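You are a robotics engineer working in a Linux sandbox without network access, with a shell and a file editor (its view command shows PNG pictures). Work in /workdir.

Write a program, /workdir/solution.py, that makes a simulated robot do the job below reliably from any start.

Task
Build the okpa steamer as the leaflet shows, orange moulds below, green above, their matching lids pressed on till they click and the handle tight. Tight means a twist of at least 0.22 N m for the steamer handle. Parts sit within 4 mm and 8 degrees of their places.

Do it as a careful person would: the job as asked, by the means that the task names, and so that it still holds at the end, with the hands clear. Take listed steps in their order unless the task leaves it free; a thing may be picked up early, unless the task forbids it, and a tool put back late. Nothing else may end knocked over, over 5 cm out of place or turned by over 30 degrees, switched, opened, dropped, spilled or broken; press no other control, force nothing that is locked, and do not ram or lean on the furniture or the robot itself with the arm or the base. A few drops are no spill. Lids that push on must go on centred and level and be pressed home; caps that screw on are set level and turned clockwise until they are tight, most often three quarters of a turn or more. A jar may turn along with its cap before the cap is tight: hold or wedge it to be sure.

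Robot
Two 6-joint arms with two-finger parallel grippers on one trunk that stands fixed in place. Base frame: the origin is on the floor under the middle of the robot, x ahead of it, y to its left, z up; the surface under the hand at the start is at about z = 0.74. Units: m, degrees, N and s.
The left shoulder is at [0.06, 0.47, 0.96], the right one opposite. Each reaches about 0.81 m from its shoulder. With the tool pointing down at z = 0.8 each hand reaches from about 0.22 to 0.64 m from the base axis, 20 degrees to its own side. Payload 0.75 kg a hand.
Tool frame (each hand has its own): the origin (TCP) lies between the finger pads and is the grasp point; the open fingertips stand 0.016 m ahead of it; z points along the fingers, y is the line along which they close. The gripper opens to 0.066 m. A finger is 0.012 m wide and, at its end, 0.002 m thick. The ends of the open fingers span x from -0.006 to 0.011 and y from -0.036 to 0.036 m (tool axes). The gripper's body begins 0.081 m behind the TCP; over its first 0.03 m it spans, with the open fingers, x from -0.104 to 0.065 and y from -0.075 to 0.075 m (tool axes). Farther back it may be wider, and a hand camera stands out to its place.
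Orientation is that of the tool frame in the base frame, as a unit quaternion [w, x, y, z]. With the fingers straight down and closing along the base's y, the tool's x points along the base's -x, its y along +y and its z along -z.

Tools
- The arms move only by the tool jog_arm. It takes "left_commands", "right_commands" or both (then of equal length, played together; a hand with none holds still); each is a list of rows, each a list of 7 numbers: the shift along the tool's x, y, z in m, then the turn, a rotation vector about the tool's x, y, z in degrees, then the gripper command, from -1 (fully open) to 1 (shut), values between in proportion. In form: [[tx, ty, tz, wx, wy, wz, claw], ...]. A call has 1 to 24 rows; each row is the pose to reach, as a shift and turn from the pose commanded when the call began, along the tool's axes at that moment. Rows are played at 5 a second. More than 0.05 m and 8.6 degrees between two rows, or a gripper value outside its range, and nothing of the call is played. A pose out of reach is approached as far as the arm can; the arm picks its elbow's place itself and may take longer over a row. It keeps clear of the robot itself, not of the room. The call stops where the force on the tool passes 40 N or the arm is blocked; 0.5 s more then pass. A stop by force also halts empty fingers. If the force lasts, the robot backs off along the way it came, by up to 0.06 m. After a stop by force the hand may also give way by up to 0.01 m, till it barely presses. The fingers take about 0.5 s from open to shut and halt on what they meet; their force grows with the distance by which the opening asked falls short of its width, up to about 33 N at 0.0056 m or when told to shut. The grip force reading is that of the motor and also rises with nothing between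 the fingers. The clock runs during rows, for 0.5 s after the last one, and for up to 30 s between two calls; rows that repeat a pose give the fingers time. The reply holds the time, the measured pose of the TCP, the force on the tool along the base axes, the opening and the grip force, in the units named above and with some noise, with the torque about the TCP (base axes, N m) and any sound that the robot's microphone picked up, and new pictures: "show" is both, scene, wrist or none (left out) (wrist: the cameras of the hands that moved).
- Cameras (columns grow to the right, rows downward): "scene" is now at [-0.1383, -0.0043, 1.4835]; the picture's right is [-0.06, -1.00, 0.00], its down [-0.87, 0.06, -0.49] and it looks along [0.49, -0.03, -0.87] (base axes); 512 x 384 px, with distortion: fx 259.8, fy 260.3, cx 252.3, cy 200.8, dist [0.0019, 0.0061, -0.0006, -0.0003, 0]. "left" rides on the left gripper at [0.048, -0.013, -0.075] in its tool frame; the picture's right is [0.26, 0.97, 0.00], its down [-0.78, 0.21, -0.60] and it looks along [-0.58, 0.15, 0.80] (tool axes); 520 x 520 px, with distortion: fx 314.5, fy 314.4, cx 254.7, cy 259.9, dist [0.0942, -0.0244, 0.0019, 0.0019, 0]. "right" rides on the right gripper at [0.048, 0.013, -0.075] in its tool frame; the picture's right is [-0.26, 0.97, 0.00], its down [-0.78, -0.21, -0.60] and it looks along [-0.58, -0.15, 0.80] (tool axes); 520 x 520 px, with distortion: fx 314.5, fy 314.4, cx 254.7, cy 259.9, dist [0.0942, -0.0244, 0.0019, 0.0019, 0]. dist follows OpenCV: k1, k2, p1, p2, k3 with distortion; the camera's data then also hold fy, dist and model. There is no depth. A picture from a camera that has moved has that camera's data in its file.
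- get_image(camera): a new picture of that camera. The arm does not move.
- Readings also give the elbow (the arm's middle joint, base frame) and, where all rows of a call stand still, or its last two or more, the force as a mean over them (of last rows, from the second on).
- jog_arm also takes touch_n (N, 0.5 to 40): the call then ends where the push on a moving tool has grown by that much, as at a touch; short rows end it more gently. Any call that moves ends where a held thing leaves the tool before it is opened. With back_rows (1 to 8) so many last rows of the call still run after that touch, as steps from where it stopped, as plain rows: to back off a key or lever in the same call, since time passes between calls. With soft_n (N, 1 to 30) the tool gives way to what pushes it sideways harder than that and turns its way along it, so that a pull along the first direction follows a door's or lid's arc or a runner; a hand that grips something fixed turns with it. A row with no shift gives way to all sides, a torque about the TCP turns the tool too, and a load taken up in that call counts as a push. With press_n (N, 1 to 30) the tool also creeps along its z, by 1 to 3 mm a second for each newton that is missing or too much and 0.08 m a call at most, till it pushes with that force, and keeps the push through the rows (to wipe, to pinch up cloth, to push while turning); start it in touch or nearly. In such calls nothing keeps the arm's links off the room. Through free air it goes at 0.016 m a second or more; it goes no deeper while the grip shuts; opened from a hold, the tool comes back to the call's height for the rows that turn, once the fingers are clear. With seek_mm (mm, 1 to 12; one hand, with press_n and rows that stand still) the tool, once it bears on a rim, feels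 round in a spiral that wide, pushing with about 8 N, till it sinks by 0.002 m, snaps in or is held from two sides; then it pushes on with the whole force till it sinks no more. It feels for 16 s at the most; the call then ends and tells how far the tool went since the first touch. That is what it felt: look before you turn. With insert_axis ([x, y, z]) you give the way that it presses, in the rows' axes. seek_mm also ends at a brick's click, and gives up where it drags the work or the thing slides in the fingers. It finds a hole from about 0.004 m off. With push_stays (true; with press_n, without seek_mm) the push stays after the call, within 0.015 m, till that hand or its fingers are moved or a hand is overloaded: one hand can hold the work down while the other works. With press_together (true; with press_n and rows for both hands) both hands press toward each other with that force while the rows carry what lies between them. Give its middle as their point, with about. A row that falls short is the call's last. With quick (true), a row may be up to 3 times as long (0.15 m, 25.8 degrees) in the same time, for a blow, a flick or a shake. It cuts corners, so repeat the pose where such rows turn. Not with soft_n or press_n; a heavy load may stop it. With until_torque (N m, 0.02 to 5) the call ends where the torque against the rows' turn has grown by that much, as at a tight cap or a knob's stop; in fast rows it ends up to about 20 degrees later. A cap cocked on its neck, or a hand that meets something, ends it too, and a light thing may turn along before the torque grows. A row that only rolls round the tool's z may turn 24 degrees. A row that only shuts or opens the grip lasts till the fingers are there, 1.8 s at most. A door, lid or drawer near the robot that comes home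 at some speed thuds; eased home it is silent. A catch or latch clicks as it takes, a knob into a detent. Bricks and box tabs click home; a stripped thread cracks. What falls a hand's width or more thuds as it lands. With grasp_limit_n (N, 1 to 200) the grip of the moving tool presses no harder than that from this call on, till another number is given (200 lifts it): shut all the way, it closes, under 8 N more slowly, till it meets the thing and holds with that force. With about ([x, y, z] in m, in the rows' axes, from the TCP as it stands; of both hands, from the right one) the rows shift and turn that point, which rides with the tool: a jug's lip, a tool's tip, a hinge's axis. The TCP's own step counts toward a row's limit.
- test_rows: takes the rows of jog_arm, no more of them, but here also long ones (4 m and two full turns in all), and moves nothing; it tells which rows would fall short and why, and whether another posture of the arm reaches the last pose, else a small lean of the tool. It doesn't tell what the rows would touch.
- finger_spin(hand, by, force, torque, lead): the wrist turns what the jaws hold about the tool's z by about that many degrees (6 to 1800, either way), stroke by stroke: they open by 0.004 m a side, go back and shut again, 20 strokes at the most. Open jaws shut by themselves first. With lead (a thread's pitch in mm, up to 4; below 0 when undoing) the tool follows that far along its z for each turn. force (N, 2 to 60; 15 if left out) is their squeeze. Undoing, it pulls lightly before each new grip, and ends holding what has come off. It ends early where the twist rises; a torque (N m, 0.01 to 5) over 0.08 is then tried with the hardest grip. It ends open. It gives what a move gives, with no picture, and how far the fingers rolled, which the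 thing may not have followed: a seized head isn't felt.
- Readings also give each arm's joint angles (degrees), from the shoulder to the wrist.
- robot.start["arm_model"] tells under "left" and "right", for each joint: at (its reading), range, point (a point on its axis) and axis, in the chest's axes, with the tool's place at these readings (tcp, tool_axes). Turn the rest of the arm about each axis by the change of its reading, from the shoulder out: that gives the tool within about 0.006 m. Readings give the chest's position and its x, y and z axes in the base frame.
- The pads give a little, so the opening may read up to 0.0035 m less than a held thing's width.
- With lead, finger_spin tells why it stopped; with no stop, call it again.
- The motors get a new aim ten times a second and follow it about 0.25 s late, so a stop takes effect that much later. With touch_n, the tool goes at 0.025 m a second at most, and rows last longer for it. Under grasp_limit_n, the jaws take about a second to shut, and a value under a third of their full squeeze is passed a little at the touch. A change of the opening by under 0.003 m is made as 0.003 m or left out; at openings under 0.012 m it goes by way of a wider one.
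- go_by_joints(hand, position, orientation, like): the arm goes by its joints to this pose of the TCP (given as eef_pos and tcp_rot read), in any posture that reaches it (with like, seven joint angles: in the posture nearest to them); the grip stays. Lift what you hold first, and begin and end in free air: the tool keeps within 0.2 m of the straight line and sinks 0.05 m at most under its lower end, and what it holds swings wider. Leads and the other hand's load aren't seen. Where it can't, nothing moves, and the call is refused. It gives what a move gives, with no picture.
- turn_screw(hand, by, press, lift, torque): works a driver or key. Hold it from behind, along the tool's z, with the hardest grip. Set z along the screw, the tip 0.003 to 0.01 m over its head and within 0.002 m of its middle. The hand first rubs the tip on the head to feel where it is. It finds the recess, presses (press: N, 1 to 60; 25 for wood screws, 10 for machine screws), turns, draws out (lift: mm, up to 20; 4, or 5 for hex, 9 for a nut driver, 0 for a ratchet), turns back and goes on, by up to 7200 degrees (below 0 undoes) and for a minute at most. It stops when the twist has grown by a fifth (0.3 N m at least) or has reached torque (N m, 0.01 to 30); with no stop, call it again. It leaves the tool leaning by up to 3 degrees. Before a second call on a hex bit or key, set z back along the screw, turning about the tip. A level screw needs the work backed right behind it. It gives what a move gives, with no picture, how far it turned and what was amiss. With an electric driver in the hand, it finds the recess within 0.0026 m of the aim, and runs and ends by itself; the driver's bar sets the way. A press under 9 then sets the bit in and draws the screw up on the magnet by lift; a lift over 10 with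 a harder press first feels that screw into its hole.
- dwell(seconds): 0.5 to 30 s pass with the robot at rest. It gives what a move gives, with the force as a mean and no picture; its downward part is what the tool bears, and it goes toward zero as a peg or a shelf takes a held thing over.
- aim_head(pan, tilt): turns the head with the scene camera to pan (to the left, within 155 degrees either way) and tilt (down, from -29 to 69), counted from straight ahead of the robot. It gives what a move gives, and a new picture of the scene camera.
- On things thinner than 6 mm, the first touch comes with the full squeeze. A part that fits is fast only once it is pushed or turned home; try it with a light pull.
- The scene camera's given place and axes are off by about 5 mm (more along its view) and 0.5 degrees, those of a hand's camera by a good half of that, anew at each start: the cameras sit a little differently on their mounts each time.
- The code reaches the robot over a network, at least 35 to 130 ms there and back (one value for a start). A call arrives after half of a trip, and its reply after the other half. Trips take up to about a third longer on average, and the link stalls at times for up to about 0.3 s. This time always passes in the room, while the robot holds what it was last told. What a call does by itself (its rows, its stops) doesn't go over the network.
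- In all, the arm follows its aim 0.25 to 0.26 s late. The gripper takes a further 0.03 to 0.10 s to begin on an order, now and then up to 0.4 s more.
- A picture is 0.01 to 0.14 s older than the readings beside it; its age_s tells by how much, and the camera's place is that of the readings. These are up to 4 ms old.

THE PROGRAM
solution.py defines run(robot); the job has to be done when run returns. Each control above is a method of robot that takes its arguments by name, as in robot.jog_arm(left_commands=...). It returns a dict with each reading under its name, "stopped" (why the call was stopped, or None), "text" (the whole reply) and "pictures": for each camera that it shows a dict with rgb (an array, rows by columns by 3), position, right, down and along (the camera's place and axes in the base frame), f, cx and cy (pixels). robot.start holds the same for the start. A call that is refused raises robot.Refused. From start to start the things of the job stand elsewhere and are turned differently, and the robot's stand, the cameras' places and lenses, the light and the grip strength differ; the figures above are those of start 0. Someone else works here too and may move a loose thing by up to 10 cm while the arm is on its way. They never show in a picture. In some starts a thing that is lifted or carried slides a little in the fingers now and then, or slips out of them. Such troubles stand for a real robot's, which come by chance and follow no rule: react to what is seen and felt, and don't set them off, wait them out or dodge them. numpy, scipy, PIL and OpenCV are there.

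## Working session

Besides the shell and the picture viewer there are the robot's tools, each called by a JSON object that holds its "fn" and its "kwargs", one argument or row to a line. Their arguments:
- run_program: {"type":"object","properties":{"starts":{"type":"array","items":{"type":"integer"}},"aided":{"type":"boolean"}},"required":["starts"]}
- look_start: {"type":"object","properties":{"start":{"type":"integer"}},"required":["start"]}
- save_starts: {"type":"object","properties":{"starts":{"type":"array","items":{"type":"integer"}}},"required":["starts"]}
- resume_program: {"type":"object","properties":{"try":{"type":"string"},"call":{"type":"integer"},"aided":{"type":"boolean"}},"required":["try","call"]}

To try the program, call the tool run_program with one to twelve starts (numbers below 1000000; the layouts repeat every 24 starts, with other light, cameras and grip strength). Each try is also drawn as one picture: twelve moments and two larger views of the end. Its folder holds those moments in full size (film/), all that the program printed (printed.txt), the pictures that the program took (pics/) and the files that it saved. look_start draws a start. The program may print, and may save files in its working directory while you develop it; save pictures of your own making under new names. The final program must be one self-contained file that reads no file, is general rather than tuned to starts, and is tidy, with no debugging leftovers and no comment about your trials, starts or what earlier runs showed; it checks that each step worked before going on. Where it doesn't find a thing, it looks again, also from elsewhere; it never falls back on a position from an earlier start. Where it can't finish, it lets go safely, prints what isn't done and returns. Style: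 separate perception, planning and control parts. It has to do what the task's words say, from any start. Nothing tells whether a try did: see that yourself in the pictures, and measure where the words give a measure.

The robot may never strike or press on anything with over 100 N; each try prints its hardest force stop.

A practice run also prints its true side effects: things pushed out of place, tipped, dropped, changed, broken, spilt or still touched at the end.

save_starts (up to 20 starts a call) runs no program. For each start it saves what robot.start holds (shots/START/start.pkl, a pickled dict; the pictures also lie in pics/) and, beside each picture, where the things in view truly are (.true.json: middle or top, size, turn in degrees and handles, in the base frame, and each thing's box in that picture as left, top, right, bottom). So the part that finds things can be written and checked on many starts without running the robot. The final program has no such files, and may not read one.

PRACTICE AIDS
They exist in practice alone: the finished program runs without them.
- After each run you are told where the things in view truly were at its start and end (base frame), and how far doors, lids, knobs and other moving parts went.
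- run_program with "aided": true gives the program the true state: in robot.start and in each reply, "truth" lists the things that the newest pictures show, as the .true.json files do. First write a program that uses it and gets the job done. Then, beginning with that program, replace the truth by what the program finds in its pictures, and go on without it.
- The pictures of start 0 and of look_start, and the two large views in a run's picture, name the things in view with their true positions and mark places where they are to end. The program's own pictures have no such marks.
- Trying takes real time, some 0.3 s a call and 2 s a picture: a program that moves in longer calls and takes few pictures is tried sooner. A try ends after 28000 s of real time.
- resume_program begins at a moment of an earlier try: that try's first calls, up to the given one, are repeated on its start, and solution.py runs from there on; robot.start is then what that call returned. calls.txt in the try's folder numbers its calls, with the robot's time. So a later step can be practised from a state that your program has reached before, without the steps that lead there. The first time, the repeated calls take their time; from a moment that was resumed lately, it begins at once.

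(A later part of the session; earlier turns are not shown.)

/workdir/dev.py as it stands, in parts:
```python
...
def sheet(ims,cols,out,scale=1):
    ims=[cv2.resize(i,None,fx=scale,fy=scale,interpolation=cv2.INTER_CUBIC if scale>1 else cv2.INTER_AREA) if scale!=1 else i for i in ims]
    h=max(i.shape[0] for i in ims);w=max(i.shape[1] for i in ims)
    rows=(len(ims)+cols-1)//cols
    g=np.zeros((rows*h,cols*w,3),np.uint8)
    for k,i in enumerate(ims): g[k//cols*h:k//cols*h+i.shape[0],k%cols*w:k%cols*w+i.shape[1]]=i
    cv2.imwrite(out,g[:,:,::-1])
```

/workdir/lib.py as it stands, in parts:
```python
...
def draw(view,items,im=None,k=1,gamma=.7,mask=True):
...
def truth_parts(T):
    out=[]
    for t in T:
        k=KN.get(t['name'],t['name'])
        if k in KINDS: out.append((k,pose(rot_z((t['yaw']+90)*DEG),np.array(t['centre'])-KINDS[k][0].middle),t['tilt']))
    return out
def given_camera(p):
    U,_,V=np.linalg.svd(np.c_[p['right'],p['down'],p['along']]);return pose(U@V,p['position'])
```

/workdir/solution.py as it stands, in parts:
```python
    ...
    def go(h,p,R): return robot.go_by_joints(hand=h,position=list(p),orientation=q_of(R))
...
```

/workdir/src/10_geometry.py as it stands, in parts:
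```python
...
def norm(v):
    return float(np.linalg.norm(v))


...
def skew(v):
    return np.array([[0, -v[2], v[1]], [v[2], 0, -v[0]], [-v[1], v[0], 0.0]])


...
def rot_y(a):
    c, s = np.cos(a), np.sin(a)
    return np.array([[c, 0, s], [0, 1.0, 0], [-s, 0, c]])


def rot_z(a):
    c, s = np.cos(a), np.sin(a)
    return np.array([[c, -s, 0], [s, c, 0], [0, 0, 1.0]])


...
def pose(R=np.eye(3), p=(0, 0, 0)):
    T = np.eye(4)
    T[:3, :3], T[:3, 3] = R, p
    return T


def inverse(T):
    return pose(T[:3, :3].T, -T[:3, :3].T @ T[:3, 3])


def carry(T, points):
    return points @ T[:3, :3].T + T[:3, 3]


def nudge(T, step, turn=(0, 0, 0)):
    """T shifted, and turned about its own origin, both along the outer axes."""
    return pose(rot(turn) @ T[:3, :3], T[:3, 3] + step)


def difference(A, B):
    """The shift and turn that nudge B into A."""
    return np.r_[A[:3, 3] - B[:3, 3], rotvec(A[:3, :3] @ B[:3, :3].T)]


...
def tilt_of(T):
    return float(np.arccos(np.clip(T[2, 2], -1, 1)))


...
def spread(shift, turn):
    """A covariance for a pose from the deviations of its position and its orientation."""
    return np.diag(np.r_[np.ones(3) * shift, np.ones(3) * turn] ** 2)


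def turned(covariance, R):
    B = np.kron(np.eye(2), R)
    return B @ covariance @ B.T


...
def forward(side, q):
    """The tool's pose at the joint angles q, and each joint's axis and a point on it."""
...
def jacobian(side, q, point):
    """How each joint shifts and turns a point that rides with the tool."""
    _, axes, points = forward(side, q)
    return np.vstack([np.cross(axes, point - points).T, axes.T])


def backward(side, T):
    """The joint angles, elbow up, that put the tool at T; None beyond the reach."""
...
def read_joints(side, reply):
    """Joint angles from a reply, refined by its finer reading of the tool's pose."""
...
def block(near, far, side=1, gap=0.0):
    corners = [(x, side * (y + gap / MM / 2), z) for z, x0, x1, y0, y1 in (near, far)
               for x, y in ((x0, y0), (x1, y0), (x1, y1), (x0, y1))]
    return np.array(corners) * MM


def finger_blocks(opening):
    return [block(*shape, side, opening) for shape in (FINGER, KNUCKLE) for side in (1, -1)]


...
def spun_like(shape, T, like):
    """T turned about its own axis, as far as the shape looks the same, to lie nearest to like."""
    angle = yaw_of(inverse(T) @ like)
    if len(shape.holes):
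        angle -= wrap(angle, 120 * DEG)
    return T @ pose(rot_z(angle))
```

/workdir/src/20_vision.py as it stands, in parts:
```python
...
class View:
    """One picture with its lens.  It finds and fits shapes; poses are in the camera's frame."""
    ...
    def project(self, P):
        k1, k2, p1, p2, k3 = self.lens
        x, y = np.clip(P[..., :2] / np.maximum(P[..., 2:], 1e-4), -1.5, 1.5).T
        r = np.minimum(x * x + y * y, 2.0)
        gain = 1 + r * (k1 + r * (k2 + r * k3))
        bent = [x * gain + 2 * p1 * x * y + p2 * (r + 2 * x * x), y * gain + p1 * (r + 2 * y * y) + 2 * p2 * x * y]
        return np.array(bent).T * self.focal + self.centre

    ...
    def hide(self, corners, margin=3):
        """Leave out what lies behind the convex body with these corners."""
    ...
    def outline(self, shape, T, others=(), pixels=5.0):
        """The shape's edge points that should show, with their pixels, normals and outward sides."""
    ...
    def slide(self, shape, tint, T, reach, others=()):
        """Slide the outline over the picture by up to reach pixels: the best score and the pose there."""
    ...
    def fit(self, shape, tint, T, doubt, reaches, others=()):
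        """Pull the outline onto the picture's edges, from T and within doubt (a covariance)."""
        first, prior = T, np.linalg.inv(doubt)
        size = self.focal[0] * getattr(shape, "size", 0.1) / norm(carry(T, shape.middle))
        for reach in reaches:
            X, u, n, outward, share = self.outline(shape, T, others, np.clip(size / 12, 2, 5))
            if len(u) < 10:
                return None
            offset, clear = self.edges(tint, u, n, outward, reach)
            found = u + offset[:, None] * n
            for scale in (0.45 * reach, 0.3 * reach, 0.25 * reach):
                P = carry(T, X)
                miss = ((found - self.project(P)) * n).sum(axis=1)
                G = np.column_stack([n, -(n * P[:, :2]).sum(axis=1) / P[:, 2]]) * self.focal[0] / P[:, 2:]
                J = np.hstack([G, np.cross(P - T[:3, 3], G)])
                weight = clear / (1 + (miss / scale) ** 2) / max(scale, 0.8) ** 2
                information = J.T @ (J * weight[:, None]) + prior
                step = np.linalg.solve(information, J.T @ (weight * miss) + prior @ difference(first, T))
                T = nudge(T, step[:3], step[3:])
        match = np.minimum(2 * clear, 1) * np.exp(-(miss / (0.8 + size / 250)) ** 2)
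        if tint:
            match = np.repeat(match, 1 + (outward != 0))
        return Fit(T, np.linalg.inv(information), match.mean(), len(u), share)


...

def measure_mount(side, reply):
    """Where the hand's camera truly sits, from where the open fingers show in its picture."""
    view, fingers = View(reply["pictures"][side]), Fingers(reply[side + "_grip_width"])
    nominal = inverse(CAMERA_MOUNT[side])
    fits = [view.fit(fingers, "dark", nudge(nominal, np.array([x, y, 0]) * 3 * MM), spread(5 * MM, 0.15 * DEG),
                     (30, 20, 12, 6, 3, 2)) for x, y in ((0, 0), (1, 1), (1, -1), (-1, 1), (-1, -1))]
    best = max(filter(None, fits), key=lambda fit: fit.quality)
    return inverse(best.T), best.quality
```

View /workdir/tmp/a.png

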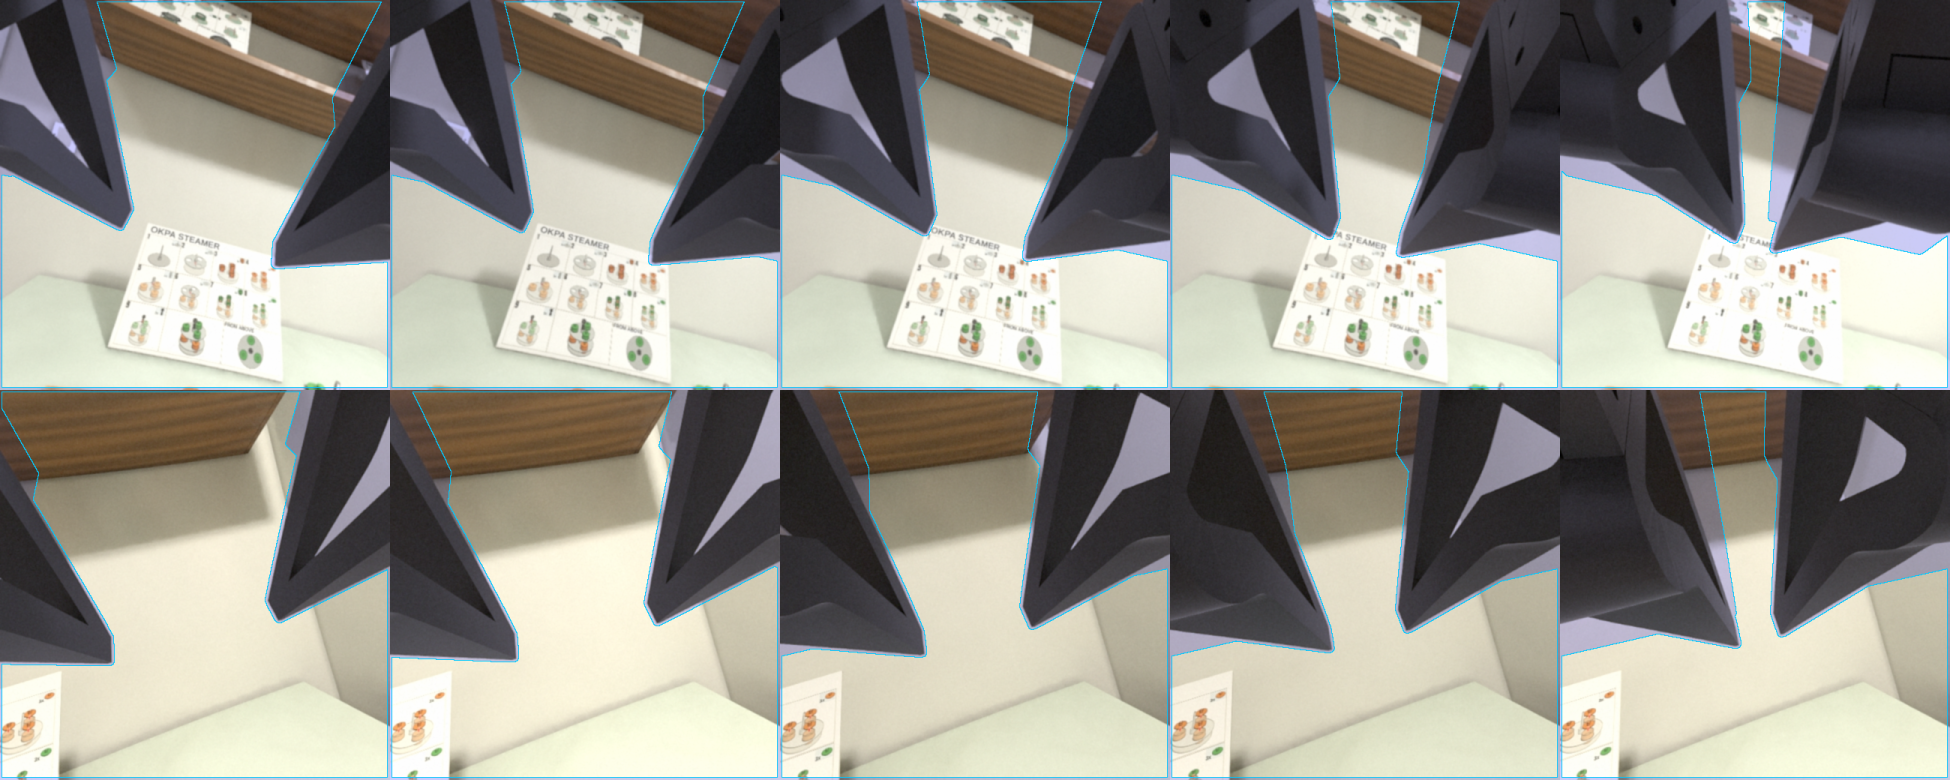

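```bash
cd /workdir && python - <<'E'
s=open('src/20_vision.py').read()
old=s[s.index("                information = J.T @ (J * weight"):s.index("def measure_mount")]
new='''                information, pull = J.T @ (J * weight[:, None]), J.T @ (weight * miss)
                step = np.linalg.solve(information + prior, pull + prior @ difference(first, T))
                T = nudge(T, step[:3], step[3:])
        match = np.minimum(2 * clear, 1) * np.exp(-(miss / (0.8 + size / 250)) ** 2)
        if tint:
            match = np.repeat(match, 1 + (outward != 0))
        covariance = np.linalg.inv(information + np.linalg.inv(spread(0.04, 30 * DEG)))
        return Fit(T, covariance @ (pull - information @ step), covariance, match.mean(), len(u), share)

    def locate(self, shape, tint, T, doubt, others=()):
        """The best fit of a shape that is expected at T, trying as many poses as the doubt calls for."""
        distance = norm(carry(T, shape.middle))
        shift = np.sqrt(np.linalg.eigvalsh(doubt[:3, :3])[-1])
        reach = int(np.clip(3 * shift * self.focal[0] / distance + 8, 0, 75))
        own = np.sqrt(np.diag(turned(doubt, T[:3, :3].T))[3:])
        turns = [np.zeros(3)]
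        if own[:2].max() > 7 * DEG:
            turns += [rot_z(k * 60 * DEG)[0] * 17 * DEG for k in range(6)]
        if len(shape.holes) and own[2] > 4 * DEG:
            turns = [UP * k * 10 * DEG for k in range(-5, 7) if abs(k * 10 * DEG) < 3 * own[2]]
        about = pose(p=shape.middle)
        starts = [self.slide(shape, tint, T @ about @ pose(rot(turn)) @ inverse(about), reach, others)
                  for turn in turns]
        starts = [start for _, start in sorted(starts, key=lambda s: -s[0])[:4]] + [T]
        doubt = 3 * doubt + spread(2 * MM, 2 * DEG)
        wide = np.clip(self.focal[0] * shape.size / distance / 8, 3, 9)
        fits = [self.fit(shape, tint, start, doubt, (wide, 0.7 * wide, 0.4 * wide + 1, 2.5, 2), others)
                for start in starts]
        return max(filter(None, fits), key=lambda fit: fit.quality * fit.count ** 0.2, default=None)


class Fit:
    """A fitted pose, with the share of the outline that matched (quality) and the share that showed.

    T plus remainder is what the picture alone says, and covariance is how sure that is.
    """

    def __init__(self, T, remainder, covariance, quality, count, share):
        self.T, self.remainder, self.covariance = T, remainder, covariance
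        self.quality, self.count, self.share = quality, count, share

    def measurement(self, shape, camera, expected):
        """The difference from the expected pose and its covariance, in the frame that camera is given in."""
        distance = norm(self.T[:3, 3])
        sight = np.r_[self.T[:3, 3], 0, 0, 0]
        floor = spread(0.2 * MM + 0.002 * distance, 0.4 * DEG) + np.outer(sight, sight) * 0.006 ** 2
        seen = spun_like(shape, camera @ nudge(self.T, self.remainder[:3], self.remainder[3:]), expected)
        return difference(seen, expected), turned(2 * self.covariance + floor, camera[:3, :3])


'''
s=s.replace(old,new)
open('src/20_vision.py','w').write(s)
E
cat > src/30_world.py <<'E'

def resting_poses(shape, fallen=False):
    """How a shape may rest about the origin of a level top: as it was laid out, or else after a fall."""
    def lying(height, slope, count):
        return [pose(rot_z(2 * np.pi * k / count), UP * height) @ pose(rot_y(np.pi / 2 - slope * DEG))
                @ pose(p=-shape.middle) for k in range(count)]

    if shape is TIER:
        return [pose(rot_z(k * 15 * DEG)) for k in range(8)]
    if shape is HANDLE:
        return [pose()] if fallen else lying(0.014, 7, 14)
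    if not fallen or shape is FOOT:
        return [pose()]
    if shape is SPACER:
        return lying(shape.radius, 0, 16)[:8]
    if shape is MOULD:
        return lying(0.028, 0, 10) + [pose(rot_y(np.pi), UP * shape.height)]
    return lying(0.015, -55, 8)


def scan(view, camera, kind, fallen=False):
    """All the places on the table where this kind of part seems to be: (score, pose), best first."""
    shape, tint, _ = KINDS[kind]
    back, level, spacing = inverse(camera), TABLE + BOARD / 2, 0.07
    rests, found = resting_poses(shape, fallen), []
    lowest = 0.12 + np.median(view.tints[tint]) if tint else 0
    for x in np.arange(0.25, 0.76, spacing):
        for y in np.arange(-0.70, 0.71, spacing):
            middle = carry(back, np.array([x, y, level + 0.015]))
            u, reach = view.project(middle), int(0.62 * spacing * view.focal[0] / norm(middle))
            column, row = np.maximum(u - reach, 0).astype(int)
            window = np.s_[row:max(int(u[1]) + reach, 0), column:max(int(u[0]) + reach, 0)]
            tinted = view.free[window] > 0
            if tint:
                tinted &= view.tints[tint][window] > lowest
            if not 0.05 < middle[2] or reach > 90 or not tinted.any():
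                continue
            tries = [(*view.slide(shape, tint, back @ pose(p=(x, y, level)) @ rest, reach), rest) for rest in rests]
            score, T, rest = max(tries, key=lambda t: t[0])
            sight = carry(camera @ T, shape.middle) - camera[:3, 3]
            offset = carry(rest, shape.middle)
            place = camera[:3, 3] + sight * (level + offset[2] - camera[2, 3]) / sight[2] - offset
            if score > 0.12 and 0.2 < place[0] < 0.78:
                found.append((score, pose(p=place) @ rest))
    best = []
    for score, T in sorted(found, key=lambda f: -f[0]):
        if len(best) < 8 and all(gap(shape, T, shape, other) > shape.radius for _, other in best):
            best.append((score, T))
    rated = []
    for score, T in best:
        doubt = turned(resting_doubt(shape, T), back[:3, :3])
        score, slid = view.slide(shape, tint, back @ T, 4)
        fit = view.fit(shape, tint, slid, doubt, (4, 3, 2, 2))
        if fit and fit.share > 0.5:
            rated.append(((score + fit.quality) / 2, camera @ fit.T))
    return sorted(rated, key=lambda f: -f[0])


def gap(shape, T, other, place):
    """The level distance between the middles of two parts."""
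    return norm((carry(T, shape.middle) - carry(place, other.middle))[:2])


def resting_doubt(shape, T):
    """How sure the pose of a part is that has only just been spotted on the table."""
    if shape is FOOT:
        return spread((0.012, 0.012, 0.002), (0.15 * DEG, 0.15 * DEG, 1 * DEG))
    if shape is TIER:
        return spread((0.012, 0.012, 0.003), (1.5 * DEG, 1.5 * DEG, 6 * DEG))
    if shape is SPACER and tilt_of(T) < 45 * DEG:
        return spread((0.012, 0.012, 0.005), 2 * DEG)
    return spread((0.012, 0.012, 0.005), 11 * DEG)


class Part:
    """A part of the steamer.  T is None as long as it is not known where the part is."""

    def __init__(self, kind, index):
        self.kind, self.index = kind, index
        self.shape, self.tint, _ = KINDS[kind]
        self.T = None
        self.confirmed = False
        self.held = False
        self.built = False

    @property
    def middle(self):
        return carry(self.T, self.shape.middle)


class Mounting:
    """How an arm differs from its readings: joint offsets, the seat of its base, the seat of its camera."""

    def __init__(self, side, index):
        self.side, self.index = side, index
        self.offsets, self.base, self.camera = np.zeros(6), pose(p=SHOULDER[side]), CAMERA_MOUNT[side]
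        self.frame = pose()

    def correct(self, change):
        self.offsets = self.offsets + change[:6]
        self.base = nudge(self.base, change[6:9], change[9:12])
        self.camera = nudge(self.camera, change[12:15], change[15:])
        self.frame = self.base @ pose(p=-SHOULDER[self.side])

    def tool(self, q):
        return self.frame @ forward(self.side, q + self.offsets)[0]

    def joints(self, T):
        """The readings at which the tool truly is at T; None where the arm cannot go."""
        q = backward(self.side, inverse(self.frame) @ T)
        if q is not None:
            q = q - self.offsets
            if np.all(q > JOINT_LOW) and np.all(q < JOINT_HIGH):
                return q
        return None

    def sensitivity(self, q, point):
        """How a point that rides with the camera moves with each of the eighteen errors."""
        tool = self.tool(q)
        eye = (tool @ self.camera)[:3, 3]

        def about(centre):
            return np.block([[np.eye(3), -skew(point - centre)], [np.zeros((3, 3)), np.eye(3)]])

        return np.hstack([jacobian(self.side, q + self.offsets, point), about(self.base[:3, 3]),
                          about(eye) @ np.kron(np.eye(2), tool[:3, :3])])


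class World:
    """The poses of the parts and the errors of both arms, kept together in one Kalman filter."""

    FIRST_DOUBT = np.r_[np.array([1.2, 0.7, 0.7, 2.5, 2.5, 2.5]) * DEG, [3 * MM] * 3, [0.4 * DEG] * 3,
                        [0.4 * MM] * 3, [0.15 * DEG] * 3]
    GOOD_FIT = 0.55

    def __init__(self):
        self.mountings = {side: Mounting(side, np.arange(18) + 18 * k) for k, side in enumerate(SIDES)}
        kinds = [kind for kind, (_, _, count) in KINDS.items() for _ in range(count)]
        self.parts = [Part(kind, np.arange(6) + 36 + 6 * k) for k, kind in enumerate(kinds)]
        self.foot = self.parts[0]
        self.P = np.diag(np.r_[self.FIRST_DOUBT, self.FIRST_DOUBT, np.ones(6 * len(kinds))] ** 2)

    def lying_about(self):
        return [part for part in self.parts if part.T is not None and not part.held]

    def put(self, part, T, doubt):
        """Start a part's estimate afresh."""
        part.T = T
        self.P[part.index, :] = self.P[:, part.index] = 0
        self.P[np.ix_(part.index, part.index)] = doubt

    def loosen(self, part, doubt):
        self.P[np.ix_(part.index, part.index)] += doubt

    def forget(self, part):
        part.T, part.confirmed, part.held = None, False, False

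    def relation(self, mounting, q, part):
        """The filter's measurement matrix for a part as this arm's camera sees it."""
        H = np.zeros((6, len(self.P)))
        H[:, part.index] = np.eye(6)
        H[:, mounting.index] = -mounting.sensitivity(q, part.T[:3, 3])
        return H

    def update(self, H, miss, noise):
        gain = np.linalg.solve(H @ self.P @ H.T + noise, H @ self.P).T
        change = gain @ miss
        self.P -= gain @ H @ self.P
        self.P = (self.P + self.P.T) / 2
        for mounting in self.mountings.values():
            mounting.correct(change[mounting.index])
        for part in self.lying_about():
            part.T = nudge(part.T, *change[part.index].reshape(2, 3))

    def hand_view(self, side, reply):
        view = View(reply["pictures"][side])
        for corners in finger_blocks(reply[side + "_grip_width"]):
            view.hide(carry(inverse(self.mountings[side].camera), corners))
        return view

    def in_the_way(self, camera, part):
        back = inverse(camera)
        return [(other.shape, back @ other.T) for other in self.lying_about() if other is not part]

    def observe(self, side, q, view, parts, covers=()):
        """Fit these parts in a hand camera's picture.  Tells of each that should show whether it did."""
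        mounting, shown = self.mountings[side], {}
        self.P[mounting.index, mounting.index] += (0.015 * self.FIRST_DOUBT) ** 2
        for part in parts:
            camera = mounting.tool(q) @ mounting.camera
            expected = inverse(camera) @ part.T
            middle = carry(expected, part.shape.middle)
            if norm(middle) > 0.55 or np.abs(middle[:2]).max() > 0.85 * middle[2] + part.shape.size:
                continue
            others = self.in_the_way(camera, part) + list(covers)
            *_, outward, share = view.outline(part.shape, expected, others)
            if share < (0.2 if part.confirmed else 0.45) or len(outward) < 15:
                continue
            H = self.relation(mounting, q, part)
            doubt = H @ self.P @ H.T
            fit = view.locate(part.shape, part.tint, expected, turned(doubt, camera[:3, :3].T), others)
            if fit is None or fit.quality < self.GOOD_FIT or fit.share < 0.6 * share:
                if share > 0.5:
                    shown[part] = False
                continue
            miss, noise = fit.measurement(part.shape, camera, part.T)
            if miss @ np.linalg.solve(doubt + noise, miss) > 30:
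                if share < 0.4 or fit.quality < self.GOOD_FIT + 0.1:
                    continue
                self.loosen(part, 4 * np.diag(miss ** 2))
            self.update(H, miss, noise)
            shown[part] = part.confirmed = True
        return shown

    def spot(self, view, camera, lowest, fallen=False):
        """Search a whole picture for the parts whose place is not known."""
        kinds = {part.kind for part in self.parts if part.T is None}
        found = [(score, kind, T) for kind in sorted(kinds) for score, T in scan(view, camera, kind, fallen)]
        for score, kind, T in sorted(found, key=lambda f: -f[0]):
            shape = KINDS[kind][0]
            wanted = [part for part in self.parts if part.kind == kind and part.T is None]
            apart = all(gap(shape, T, other.shape, other.T) > 0.75 * (shape.radius + other.shape.radius)
                        for other in self.lying_about())
            if wanted and apart and score > lowest:
                self.put(wanted[0], T, resting_doubt(shape, T))


def stated_camera(picture):
    U, _, V = np.linalg.svd(np.column_stack([picture["right"], picture["down"], picture["along"]]))
    return pose(U @ V, picture["position"])

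E
cat > t1.py <<'E'
from lib import *
ims=[]
for st in (24,30,40):
    T,log=pickle.load(open(f'runs/008_start{st}/cal.pkl','rb'));tp=truth_parts(T)
    p=log[0][3]['pictures']['scene'];v=View(p);cam=stated_camera(p);items=[]
    for kind in KINDS:
        t=time.time();F=scan(v,cam,kind);s=''
        for sc,Tt in F:
            d=min([(gap(KINDS[kind][0],Tt,KINDS[k][0],Tp),k) for k,Tp,_ in tp])
            s+=f' {sc:.2f}'+(f'({d[0]*1e3:.0f})' if d[1]==kind and d[0]<.03 else '[%s]'%(d[1][-3:] if d[0]<.03 else '%.2f,%.2f'%tuple(Tt[:2,3])))
        print(st,kind,'%.1fs'%(time.time()-t),s)
        items+=[(KINDS[kind][0],inverse(cam)@Tt) for sc,Tt in F[:KINDS[kind][2]]]
    ims.append(draw(v,items,k=4)[450:1050,150:1950])
sheet(ims,1,'tmp/a.png')
E
python t1.py
```

```text
24 foot 0.4s  0.64(8) 0.39[0.73,0.24] 0.38[ier] 0.37[0.35,0.14] 0.34[0.72,0.07] 0.32[ier] 0.32[0.71,-0.03] 0.31[0.70,0.36]
24 tier 2.9s  0.72(5) 0.63(11) 0.45[oot] 0.34[0.54,0.10] 0.34[0.36,0.21] 0.33[0.73,0.23] 0.31[0.31,0.33] 0.30[0.35,0.10]
24 orange mould 0.2s  0.66(5) 0.65(6) 0.63(6) 0.56[0.37,0.10] 0.51[0.55,0.13] 0.48[0.45,0.13] 0.40[0.27,-0.42] 0.33[0.35,-0.40]
24 green mould 0.1s  0.73(9) 0.72[lid] 0.69[lid] 0.67(10) 0.65(9) 0.51[0.61,-0.20] 0.38[0.68,0.02] 0.35[0.70,0.17]
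24 orange lid 0.2s  0.70(5) 0.68(7) 0.65(5) 0.64[0.31,0.40] 0.63[uld] 0.63[uld] 0.56[0.51,0.26] 0.47[0.49,-0.42]
24 green lid 0.1s  0.75(8) 0.75(8) 0.72(12) 0.65[0.30,-0.38] 0.63[0.51,-0.22] 0.63[0.36,-0.48] 0.50[0.69,0.02] 0.47[0.74,0.18]
24 handle 1.3s  0.67[0.32,-0.16] 0.55[0.57,0.55] 0.52[0.58,-0.58] 0.52[0.61,0.71] 0.52[0.69,0.16] 0.49[0.57,-0.57] 0.43[uld] 0.41[uld]
24 spacer 0.2s  0.52(10) 0.48[0.69,0.19] 0.46[0.71,0.16] 0.41[0.58,-0.69] 0.40[0.55,-0.57] 0.38[0.35,0.14] 0.36[0.69,0.26] 0.35[0.55,0.55]
30 foot 0.3s  0.63(9) 0.37[0.72,0.07] 0.35[ier] 0.35[0.74,0.29] 0.34[ier] 0.31[0.55,0.71] 0.29[0.34,0.10] 0.27[0.35,-0.47]
30 tier 2.5s  0.69(6) 0.62(6) 0.40[oot] 0.35[0.50,-0.20] 0.33[0.34,-0.07] 0.33[0.34,0.26] 0.32[0.30,-0.29] 0.31[0.36,-0.49]
30 orange mould 0.2s  0.72[lid] 0.71(9) 0.64(7) 0.63(7) 0.50[0.55,0.14] 0.50[0.42,0.13] 0.35[0.28,-0.22] 0.34[0.52,-0.34]
30 green mould 0.1s  0.72(7) 0.65(6) 0.63(3) 0.60[lid] 0.51[0.53,-0.21] 0.51[0.61,-0.13] 0.45[0.69,0.07] 0.36[0.71,0.22]
30 orange lid 0.1s  0.75(8) 0.66(8) 0.61(6) 0.56[uld] 0.55[uld] 0.52[uld] 0.42[0.47,0.30] 0.41[0.28,-0.22]
30 green lid 0.1s  0.75(4) 0.66(14) 0.65(4) 0.62[uld] 0.61[0.45,-0.24] 0.57[0.31,-0.53] 0.52[0.69,0.07] 0.46[0.76,0.24]
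30 handle 0.9s  0.72[0.47,-0.30] 0.54[0.57,0.55] 0.52[uld] 0.51[0.69,0.10] 0.50[0.56,0.60] 0.50[0.70,0.21] 0.46[0.58,-0.61] 0.45[uld]
30 spacer 0.2s  0.51(6) 0.45[0.39,0.12] 0.44[0.37,0.14] 0.43[0.71,0.21] 0.42[0.55,0.55] 0.40[0.28,0.13] 0.39[uld] 0.37[uld]
40 foot 0.3s  0.65(25) 0.38[ier] 0.36[0.75,0.22] 0.36[ier] 0.36[0.75,-0.01] 0.33[0.33,0.19] 0.31[0.54,-0.71] 0.23[0.29,-0.06]
40 tier 3.2s  0.71(14) 0.66(16) 0.39[oot] 0.37[0.74,0.06] 0.31[0.35,-0.20] 0.30[0.32,0.30] 0.29[0.29,0.41] 0.27[0.27,-0.07]
40 orange mould 0.2s  0.73(19) 0.69[lid] 0.69(20) 0.62(15) 0.57[0.27,0.13] 0.54[0.54,0.14] 0.31[0.42,-0.36] 0.30[0.27,-0.28]
40 green mould 0.2s  0.71(15) 0.67(20) 0.62(15) 0.58(28) 0.52[0.37,-0.21] 0.50[0.51,-0.19] 0.45[0.62,-0.17] 0.34[0.71,-0.00]
40 orange lid 0.2s  0.74(20) 0.71(13) 0.67(19) 0.65[uld] 0.60[uld] 0.53[uld] 0.48[0.51,0.35] 0.47[0.52,-0.37]
40 green lid 0.1s  0.71(16) 0.70[0.66,-0.17] 0.69(23) 0.65[uld] 0.63[uld] 0.60[uld] 0.54[0.72,-0.01] 0.42[0.77,0.16]
40 handle 1.9s  0.64[0.47,-0.17] 0.52[0.56,0.56] 0.52[0.57,-0.56] 0.51[0.55,0.61] 0.49[0.58,-0.72] 0.47[0.55,-0.61] 0.45[uld] 0.43[0.55,-0.64]
40 spacer 0.2s  0.55[0.73,0.14] 0.52[0.70,0.28] 0.46(14) 0.41[0.78,0.73] 0.39[0.54,0.55] 0.36[0.54,-0.55] 0.35[0.58,0.57] 0.34[uld]
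```

View /workdir/tmp/a.png

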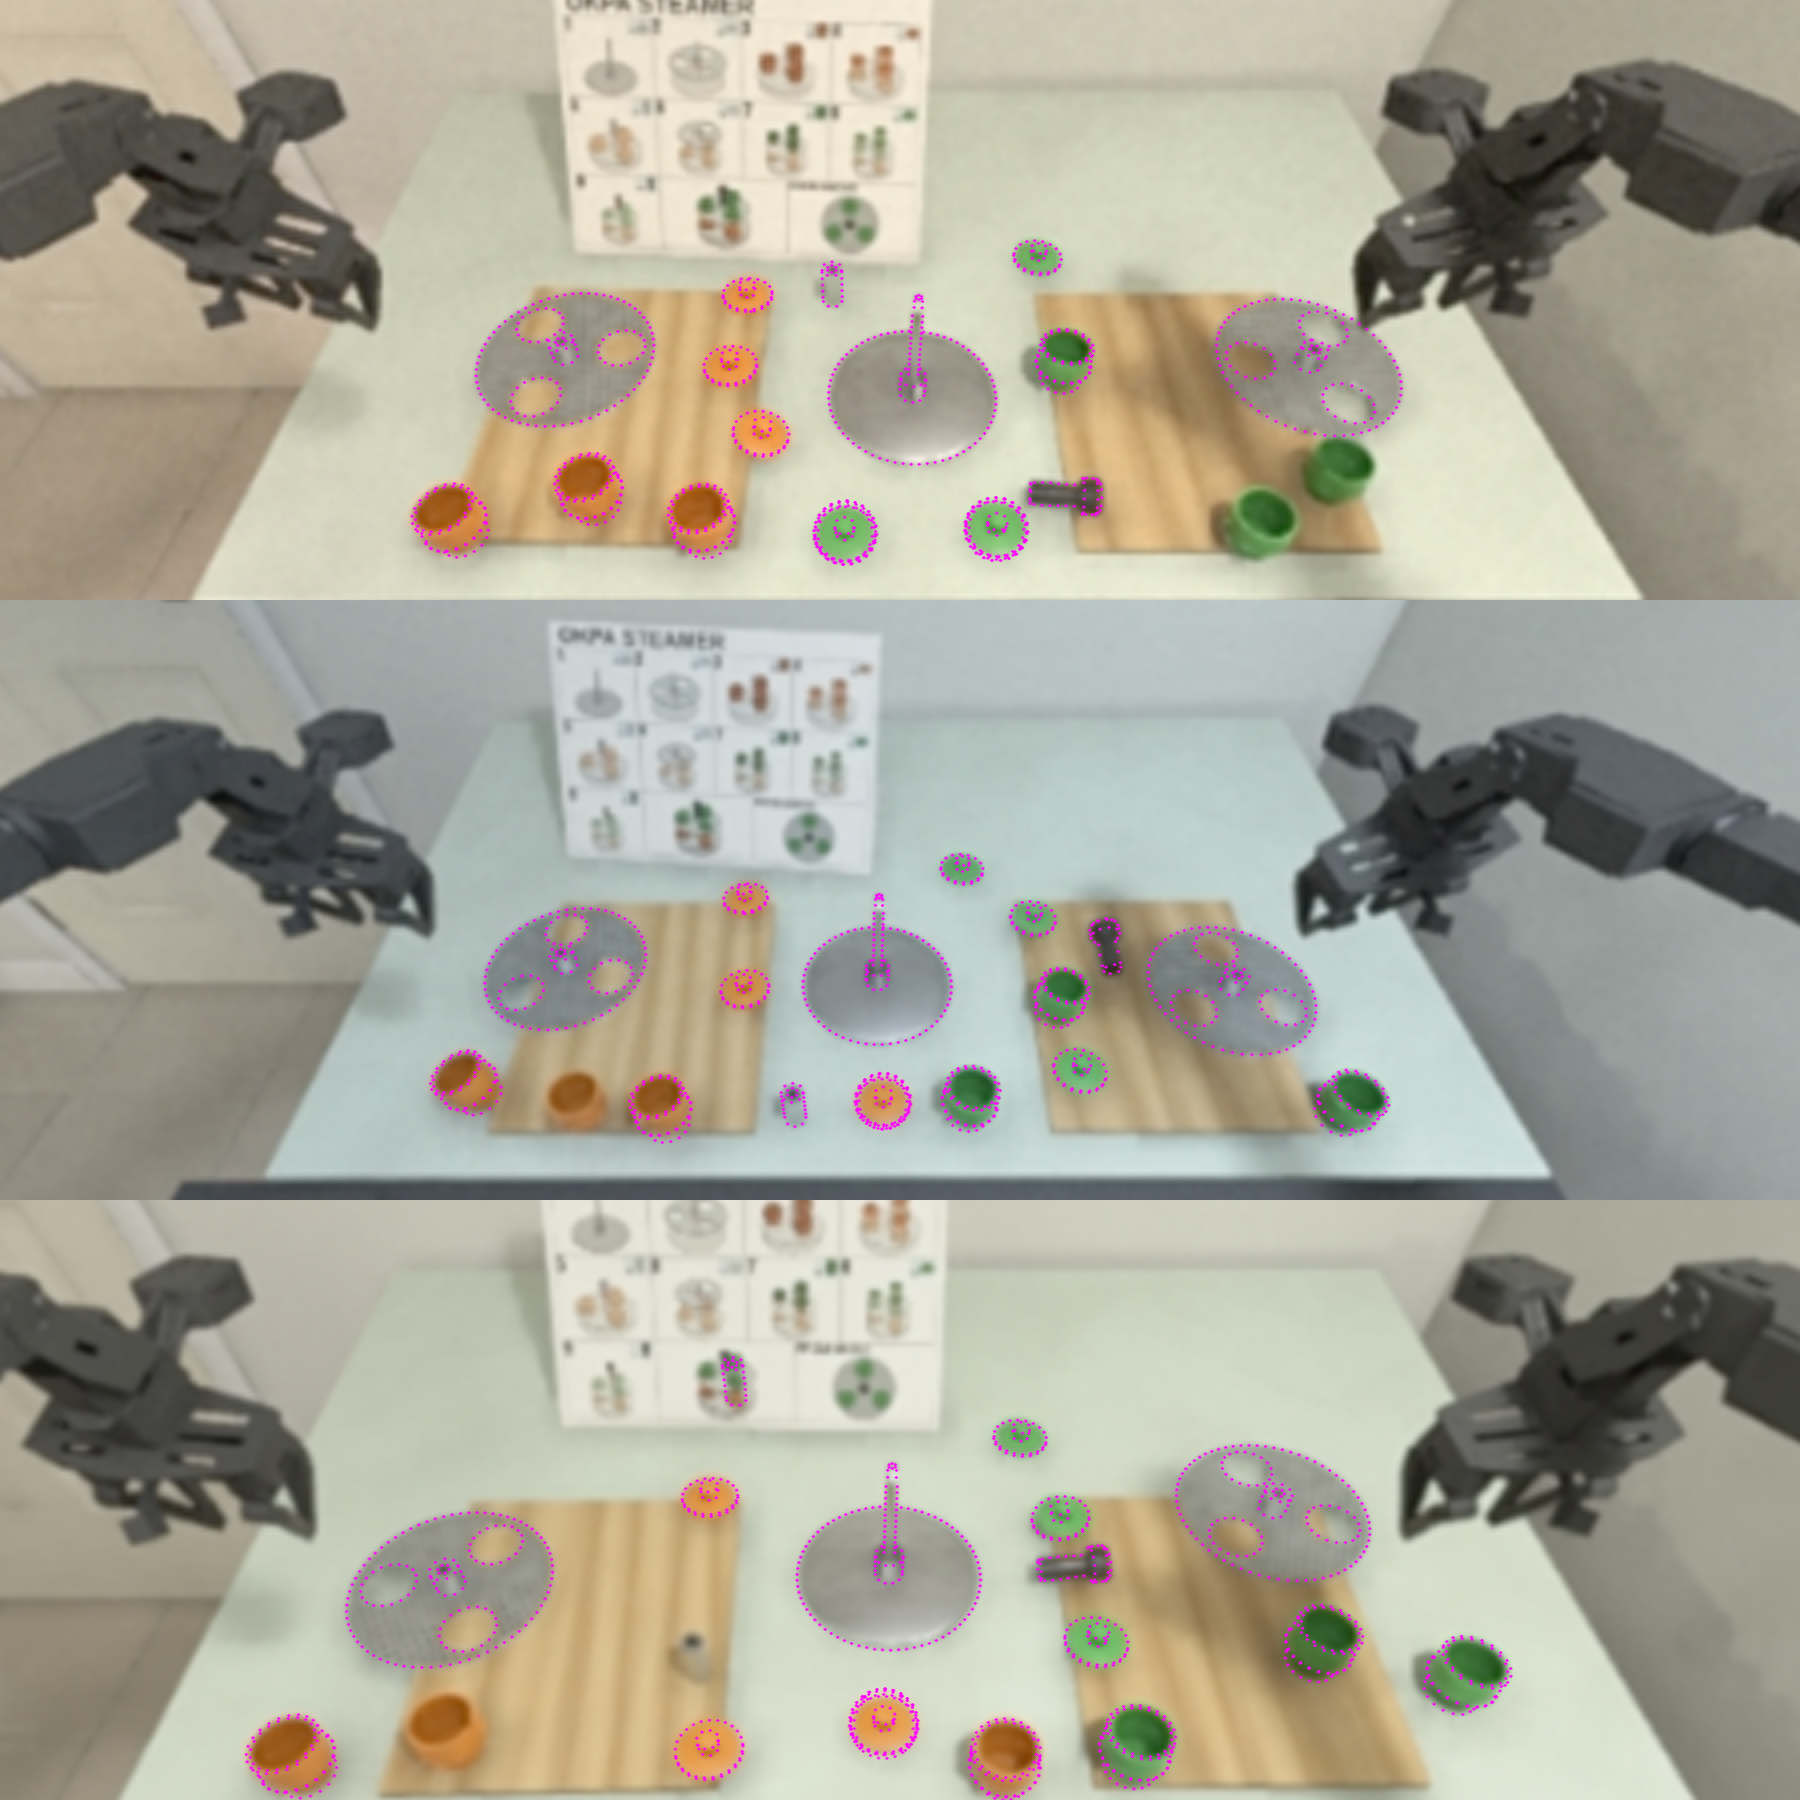

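```bash
cd /workdir && cat > t1.py <<'E'
from lib import *
st=int(sys.argv[1]);ims=[]
T,log=pickle.load(open(f'runs/008_start{st}/cal.pkl','rb'));tp=truth_parts(T)
w=World();rng=np.random.default_rng(0)
for k,Tp,_ in tp:
    part=[p for p in w.parts if p.kind==k and p.T is None][0];part.true=Tp
    w.put(part,nudge(Tp,[.012,-.008,0]+rng.normal(0,.004,3)*[1,1,0],[0,0,.05]),resting_doubt(part.shape,Tp))
done=set();n=0
rec=[]
o=View.locate
def loc(self,shape,*a):
    f=o(self,shape,*a);rec.append((shape,f));return f
View.locate=loc
for h,tag,qc,r in log[1:]:
    if tag!='pose': continue
    if h not in done: w.mountings[h].camera,_=measure_mount(h,r);done.add(h);n=0
    n+=1
    if n>12: continue
    t=time.time();v=w.hand_view(h,r);q=read_joints(h,r);rec.clear()
    sh=w.observe(h,q,v,w.lying_about())
    m=w.mountings[h];cam=m.tool(q)@m.camera
    print(h[0],n,'%.2fs'%(time.time()-t),np.degrees(m.offsets),' '.join('%s%.2f/%.2f'%({FOOT:'F',TIER:'T',MOULD:'M',LID:'L',SPACER:'S'}[s],f.quality,f.share) if f else 'None' for s,f in rec))
    if n<5: ims.append(draw(v,[(s,f.T,(255,0,255) if f.quality>.55 else (255,0,0)) for s,f in rec if f])[::-1,::-1])
for p in w.lying_about(): print(p.kind,(p.middle-carry(p.true,p.shape.middle))*1e3,'%.1f'%(tilt_of(p.T)/DEG),np.sqrt(w.P[p.index,p.index])*([1e3]*3+[57]*3))
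sheet(ims,4,'tmp/a.png',.95)
E
python t1.py 30
```

```text
l 1 1.05s [ 0.64  0.08 -0.15 -1.16 -0.86 -0.22] F0.85/1.00 M0.85/1.00 L0.79/1.00 L0.94/1.00 L0.73/1.00 L0.74/1.00 S0.94/0.54
l 2 0.66s [ 0.56  0.12 -0.12 -1.15 -0.86 -0.14] T0.83/0.90 M0.86/1.00 M0.77/1.00 M0.89/1.00 L0.70/1.00
l 3 0.26s [ 0.73 -0.03  0.08 -1.56 -0.68 -0.12] F0.89/0.94 L0.65/0.55 L0.83/1.00 L0.87/1.00 S0.91/0.93
l 4 0.19s [ 0.69 -0.06  0.14 -1.56 -0.71 -0.26] T0.81/0.98 M0.73/0.23 L0.68/0.72
l 5 0.56s [ 0.82 -0.05  0.19 -1.56 -0.79 -0.35] F0.85/0.95 M0.81/1.00 L0.90/0.27 L0.79/1.00 L0.70/1.00 L0.63/0.56
l 6 0.17s [ 0.77  0.01  0.26 -1.49 -0.73 -0.48] T0.76/0.97 M0.81/1.00 M0.67/0.59
l 7 0.41s [ 0.76  0.    0.27 -1.51 -0.75 -0.49] F0.84/0.94 M0.80/1.00 L0.75/0.42 L0.83/1.00 L0.78/0.94 L0.69/1.00 L0.70/0.30 L0.68/1.00 S0.90/0.48
l 8 0.21s [ 0.75 -0.09  0.21 -1.47 -0.71 -0.53] F0.81/1.00 T0.86/0.90 L0.73/1.00 L0.69/1.00
l 9 0.33s [ 0.75 -0.09  0.22 -1.49 -0.74 -0.5 ] F0.81/1.00 M0.86/1.00 L0.71/0.29 L0.77/1.00 L0.96/0.87 L0.71/1.00 L0.75/1.00
l 10 0.15s [ 0.76 -0.06  0.19 -1.47 -0.72 -0.49] T0.88/0.90 L0.82/1.00 L0.93/0.54
l 11 0.28s [ 0.76 -0.01  0.18 -1.51 -0.72 -0.5 ] F0.85/1.00 M0.72/1.00 M0.65/0.38 L0.79/0.51 L0.86/1.00 S0.86/1.00
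l 12 0.20s [ 0.76  0.07  0.14 -1.48 -0.73 -0.51] T0.84/0.97 M0.73/0.26 L0.63/1.00 L0.66/0.61
r 1 0.28s [ 0.38  0.08 -0.07 -2.23 -1.62 -2.33] F0.84/0.94 M0.72/1.00 M0.67/0.20 L0.74/0.78 L0.78/0.78 L0.86/0.81
r 2 0.39s [ 0.43  0.18 -0.12 -2.15 -1.53 -2.23] T0.80/0.93 M0.80/1.00 M0.77/1.00 L0.60/0.39
r 3 0.27s [ 0.5   0.05  0.01 -2.23 -1.48 -2.07] F0.87/1.00 L0.69/1.00 L0.68/1.00 L0.82/1.00 L0.69/0.41
r 4 0.13s [ 0.68 -0.08  0.02 -2.4  -1.38 -1.76] T0.85/0.96 M0.80/0.86
r 5 0.36s [ 0.65 -0.04  0.2  -2.38 -1.63 -1.74] F0.84/1.00 M0.94/0.46 M0.87/0.86 L0.64/0.87 L0.73/1.00 L0.75/0.86 L0.66/0.88 L0.73/1.00
r 6 0.16s [ 0.65 -0.04  0.15 -2.4  -1.6  -1.75] T0.88/0.98 M0.78/0.63 M0.76/0.35
r 7 0.40s [ 0.63 -0.06  0.19 -2.36 -1.62 -1.78] F0.91/1.00 M0.81/0.55 M0.90/0.49 L0.67/1.00 L0.74/0.54 L0.93/0.79 L0.72/0.79 S0.83/1.00
r 8 0.13s [ 0.61 -0.08  0.18 -2.35 -1.61 -1.79] T0.84/0.95 M0.92/0.33
r 9 0.33s [ 0.61 -0.12  0.18 -2.33 -1.57 -1.82] F0.84/1.00 M0.73/1.00 M0.80/0.75 L0.67/0.38 L0.74/0.89 L0.90/0.59 S0.83/0.95
r 10 0.17s [ 0.58 -0.21  0.21 -2.29 -1.53 -1.84] T0.87/0.90 M0.81/0.57 L0.76/0.54
r 11 0.31s [ 0.58 -0.28  0.25 -2.27 -1.56 -1.86] F0.83/1.00 M0.93/0.41 L0.73/1.00 L0.75/1.00 L0.81/1.00 L0.79/0.43 L0.78/0.98
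r 12 0.12s [ 0.58 -0.25  0.23 -2.26 -1.59 -1.85] T0.90/0.72 M0.66/0.29
foot [ 7.22 -3.51  1.27] 0.0 [1.85 2.12 1.02 0.12 0.13 0.98]
tier [ 6.09 -3.05  0.57] 0.3 [2.3  2.18 1.36 0.24 0.25 0.29]
tier [ 6.2  -4.09  0.87] 0.4 [2.46 2.13 1.39 0.25 0.26 0.29]
orange mould [ 5.73 -2.9  -0.52] 13.3 [2.46 1.97 1.5  0.41 1.14 4.5 ]
orange mould [ 5.86 -3.76 -0.72] 0.4 [2.19 2.   1.47 0.47 0.44 5.6 ]
orange mould [ 5.99 -3.73 -0.44] 0.7 [2.1  2.04 1.41 0.42 0.42 2.27]
green mould [ 5.87 -4.25 -0.46] 0.9 [2.63 1.96 1.53 0.36 0.32 2.76]
green mould [ 6.19 -3.68 -0.05] 0.1 [2.06 2.06 1.17 0.27 0.3  2.29]
green mould [ 5.61 -3.67 -0.4 ] 0.2 [1.93 1.88 1.14 0.28 0.3  3.19]
orange lid [ 6.81 -3.4  -1.64] 0.0 [1.97 2.42 1.22 0.31 0.32 2.53]
orange lid [ 6.24 -3.3  -1.5 ] 0.4 [1.92 2.08 1.08 0.27 0.3  2.62]
orange lid [ 5.81 -4.06 -1.4 ] 0.2 [1.87 1.87 1.1  0.33 0.34 3.39]
green lid [ 6.84 -4.22 -1.28] 0.6 [2.13 2.37 1.33 0.41 0.44 5.73]
green lid [ 5.59 -4.13 -0.97] 0.3 [2.17 2.47 1.5  0.88 1.38 9.17]
green lid [ 6.54 -4.04 -1.5 ] 0.4 [2.06 2.61 1.46 0.43 0.43 5.17]
spacer [ 5.78 -3.51 -0.35] 0.1 [1.89 1.88 1.15 0.31 0.28 1.95]
```

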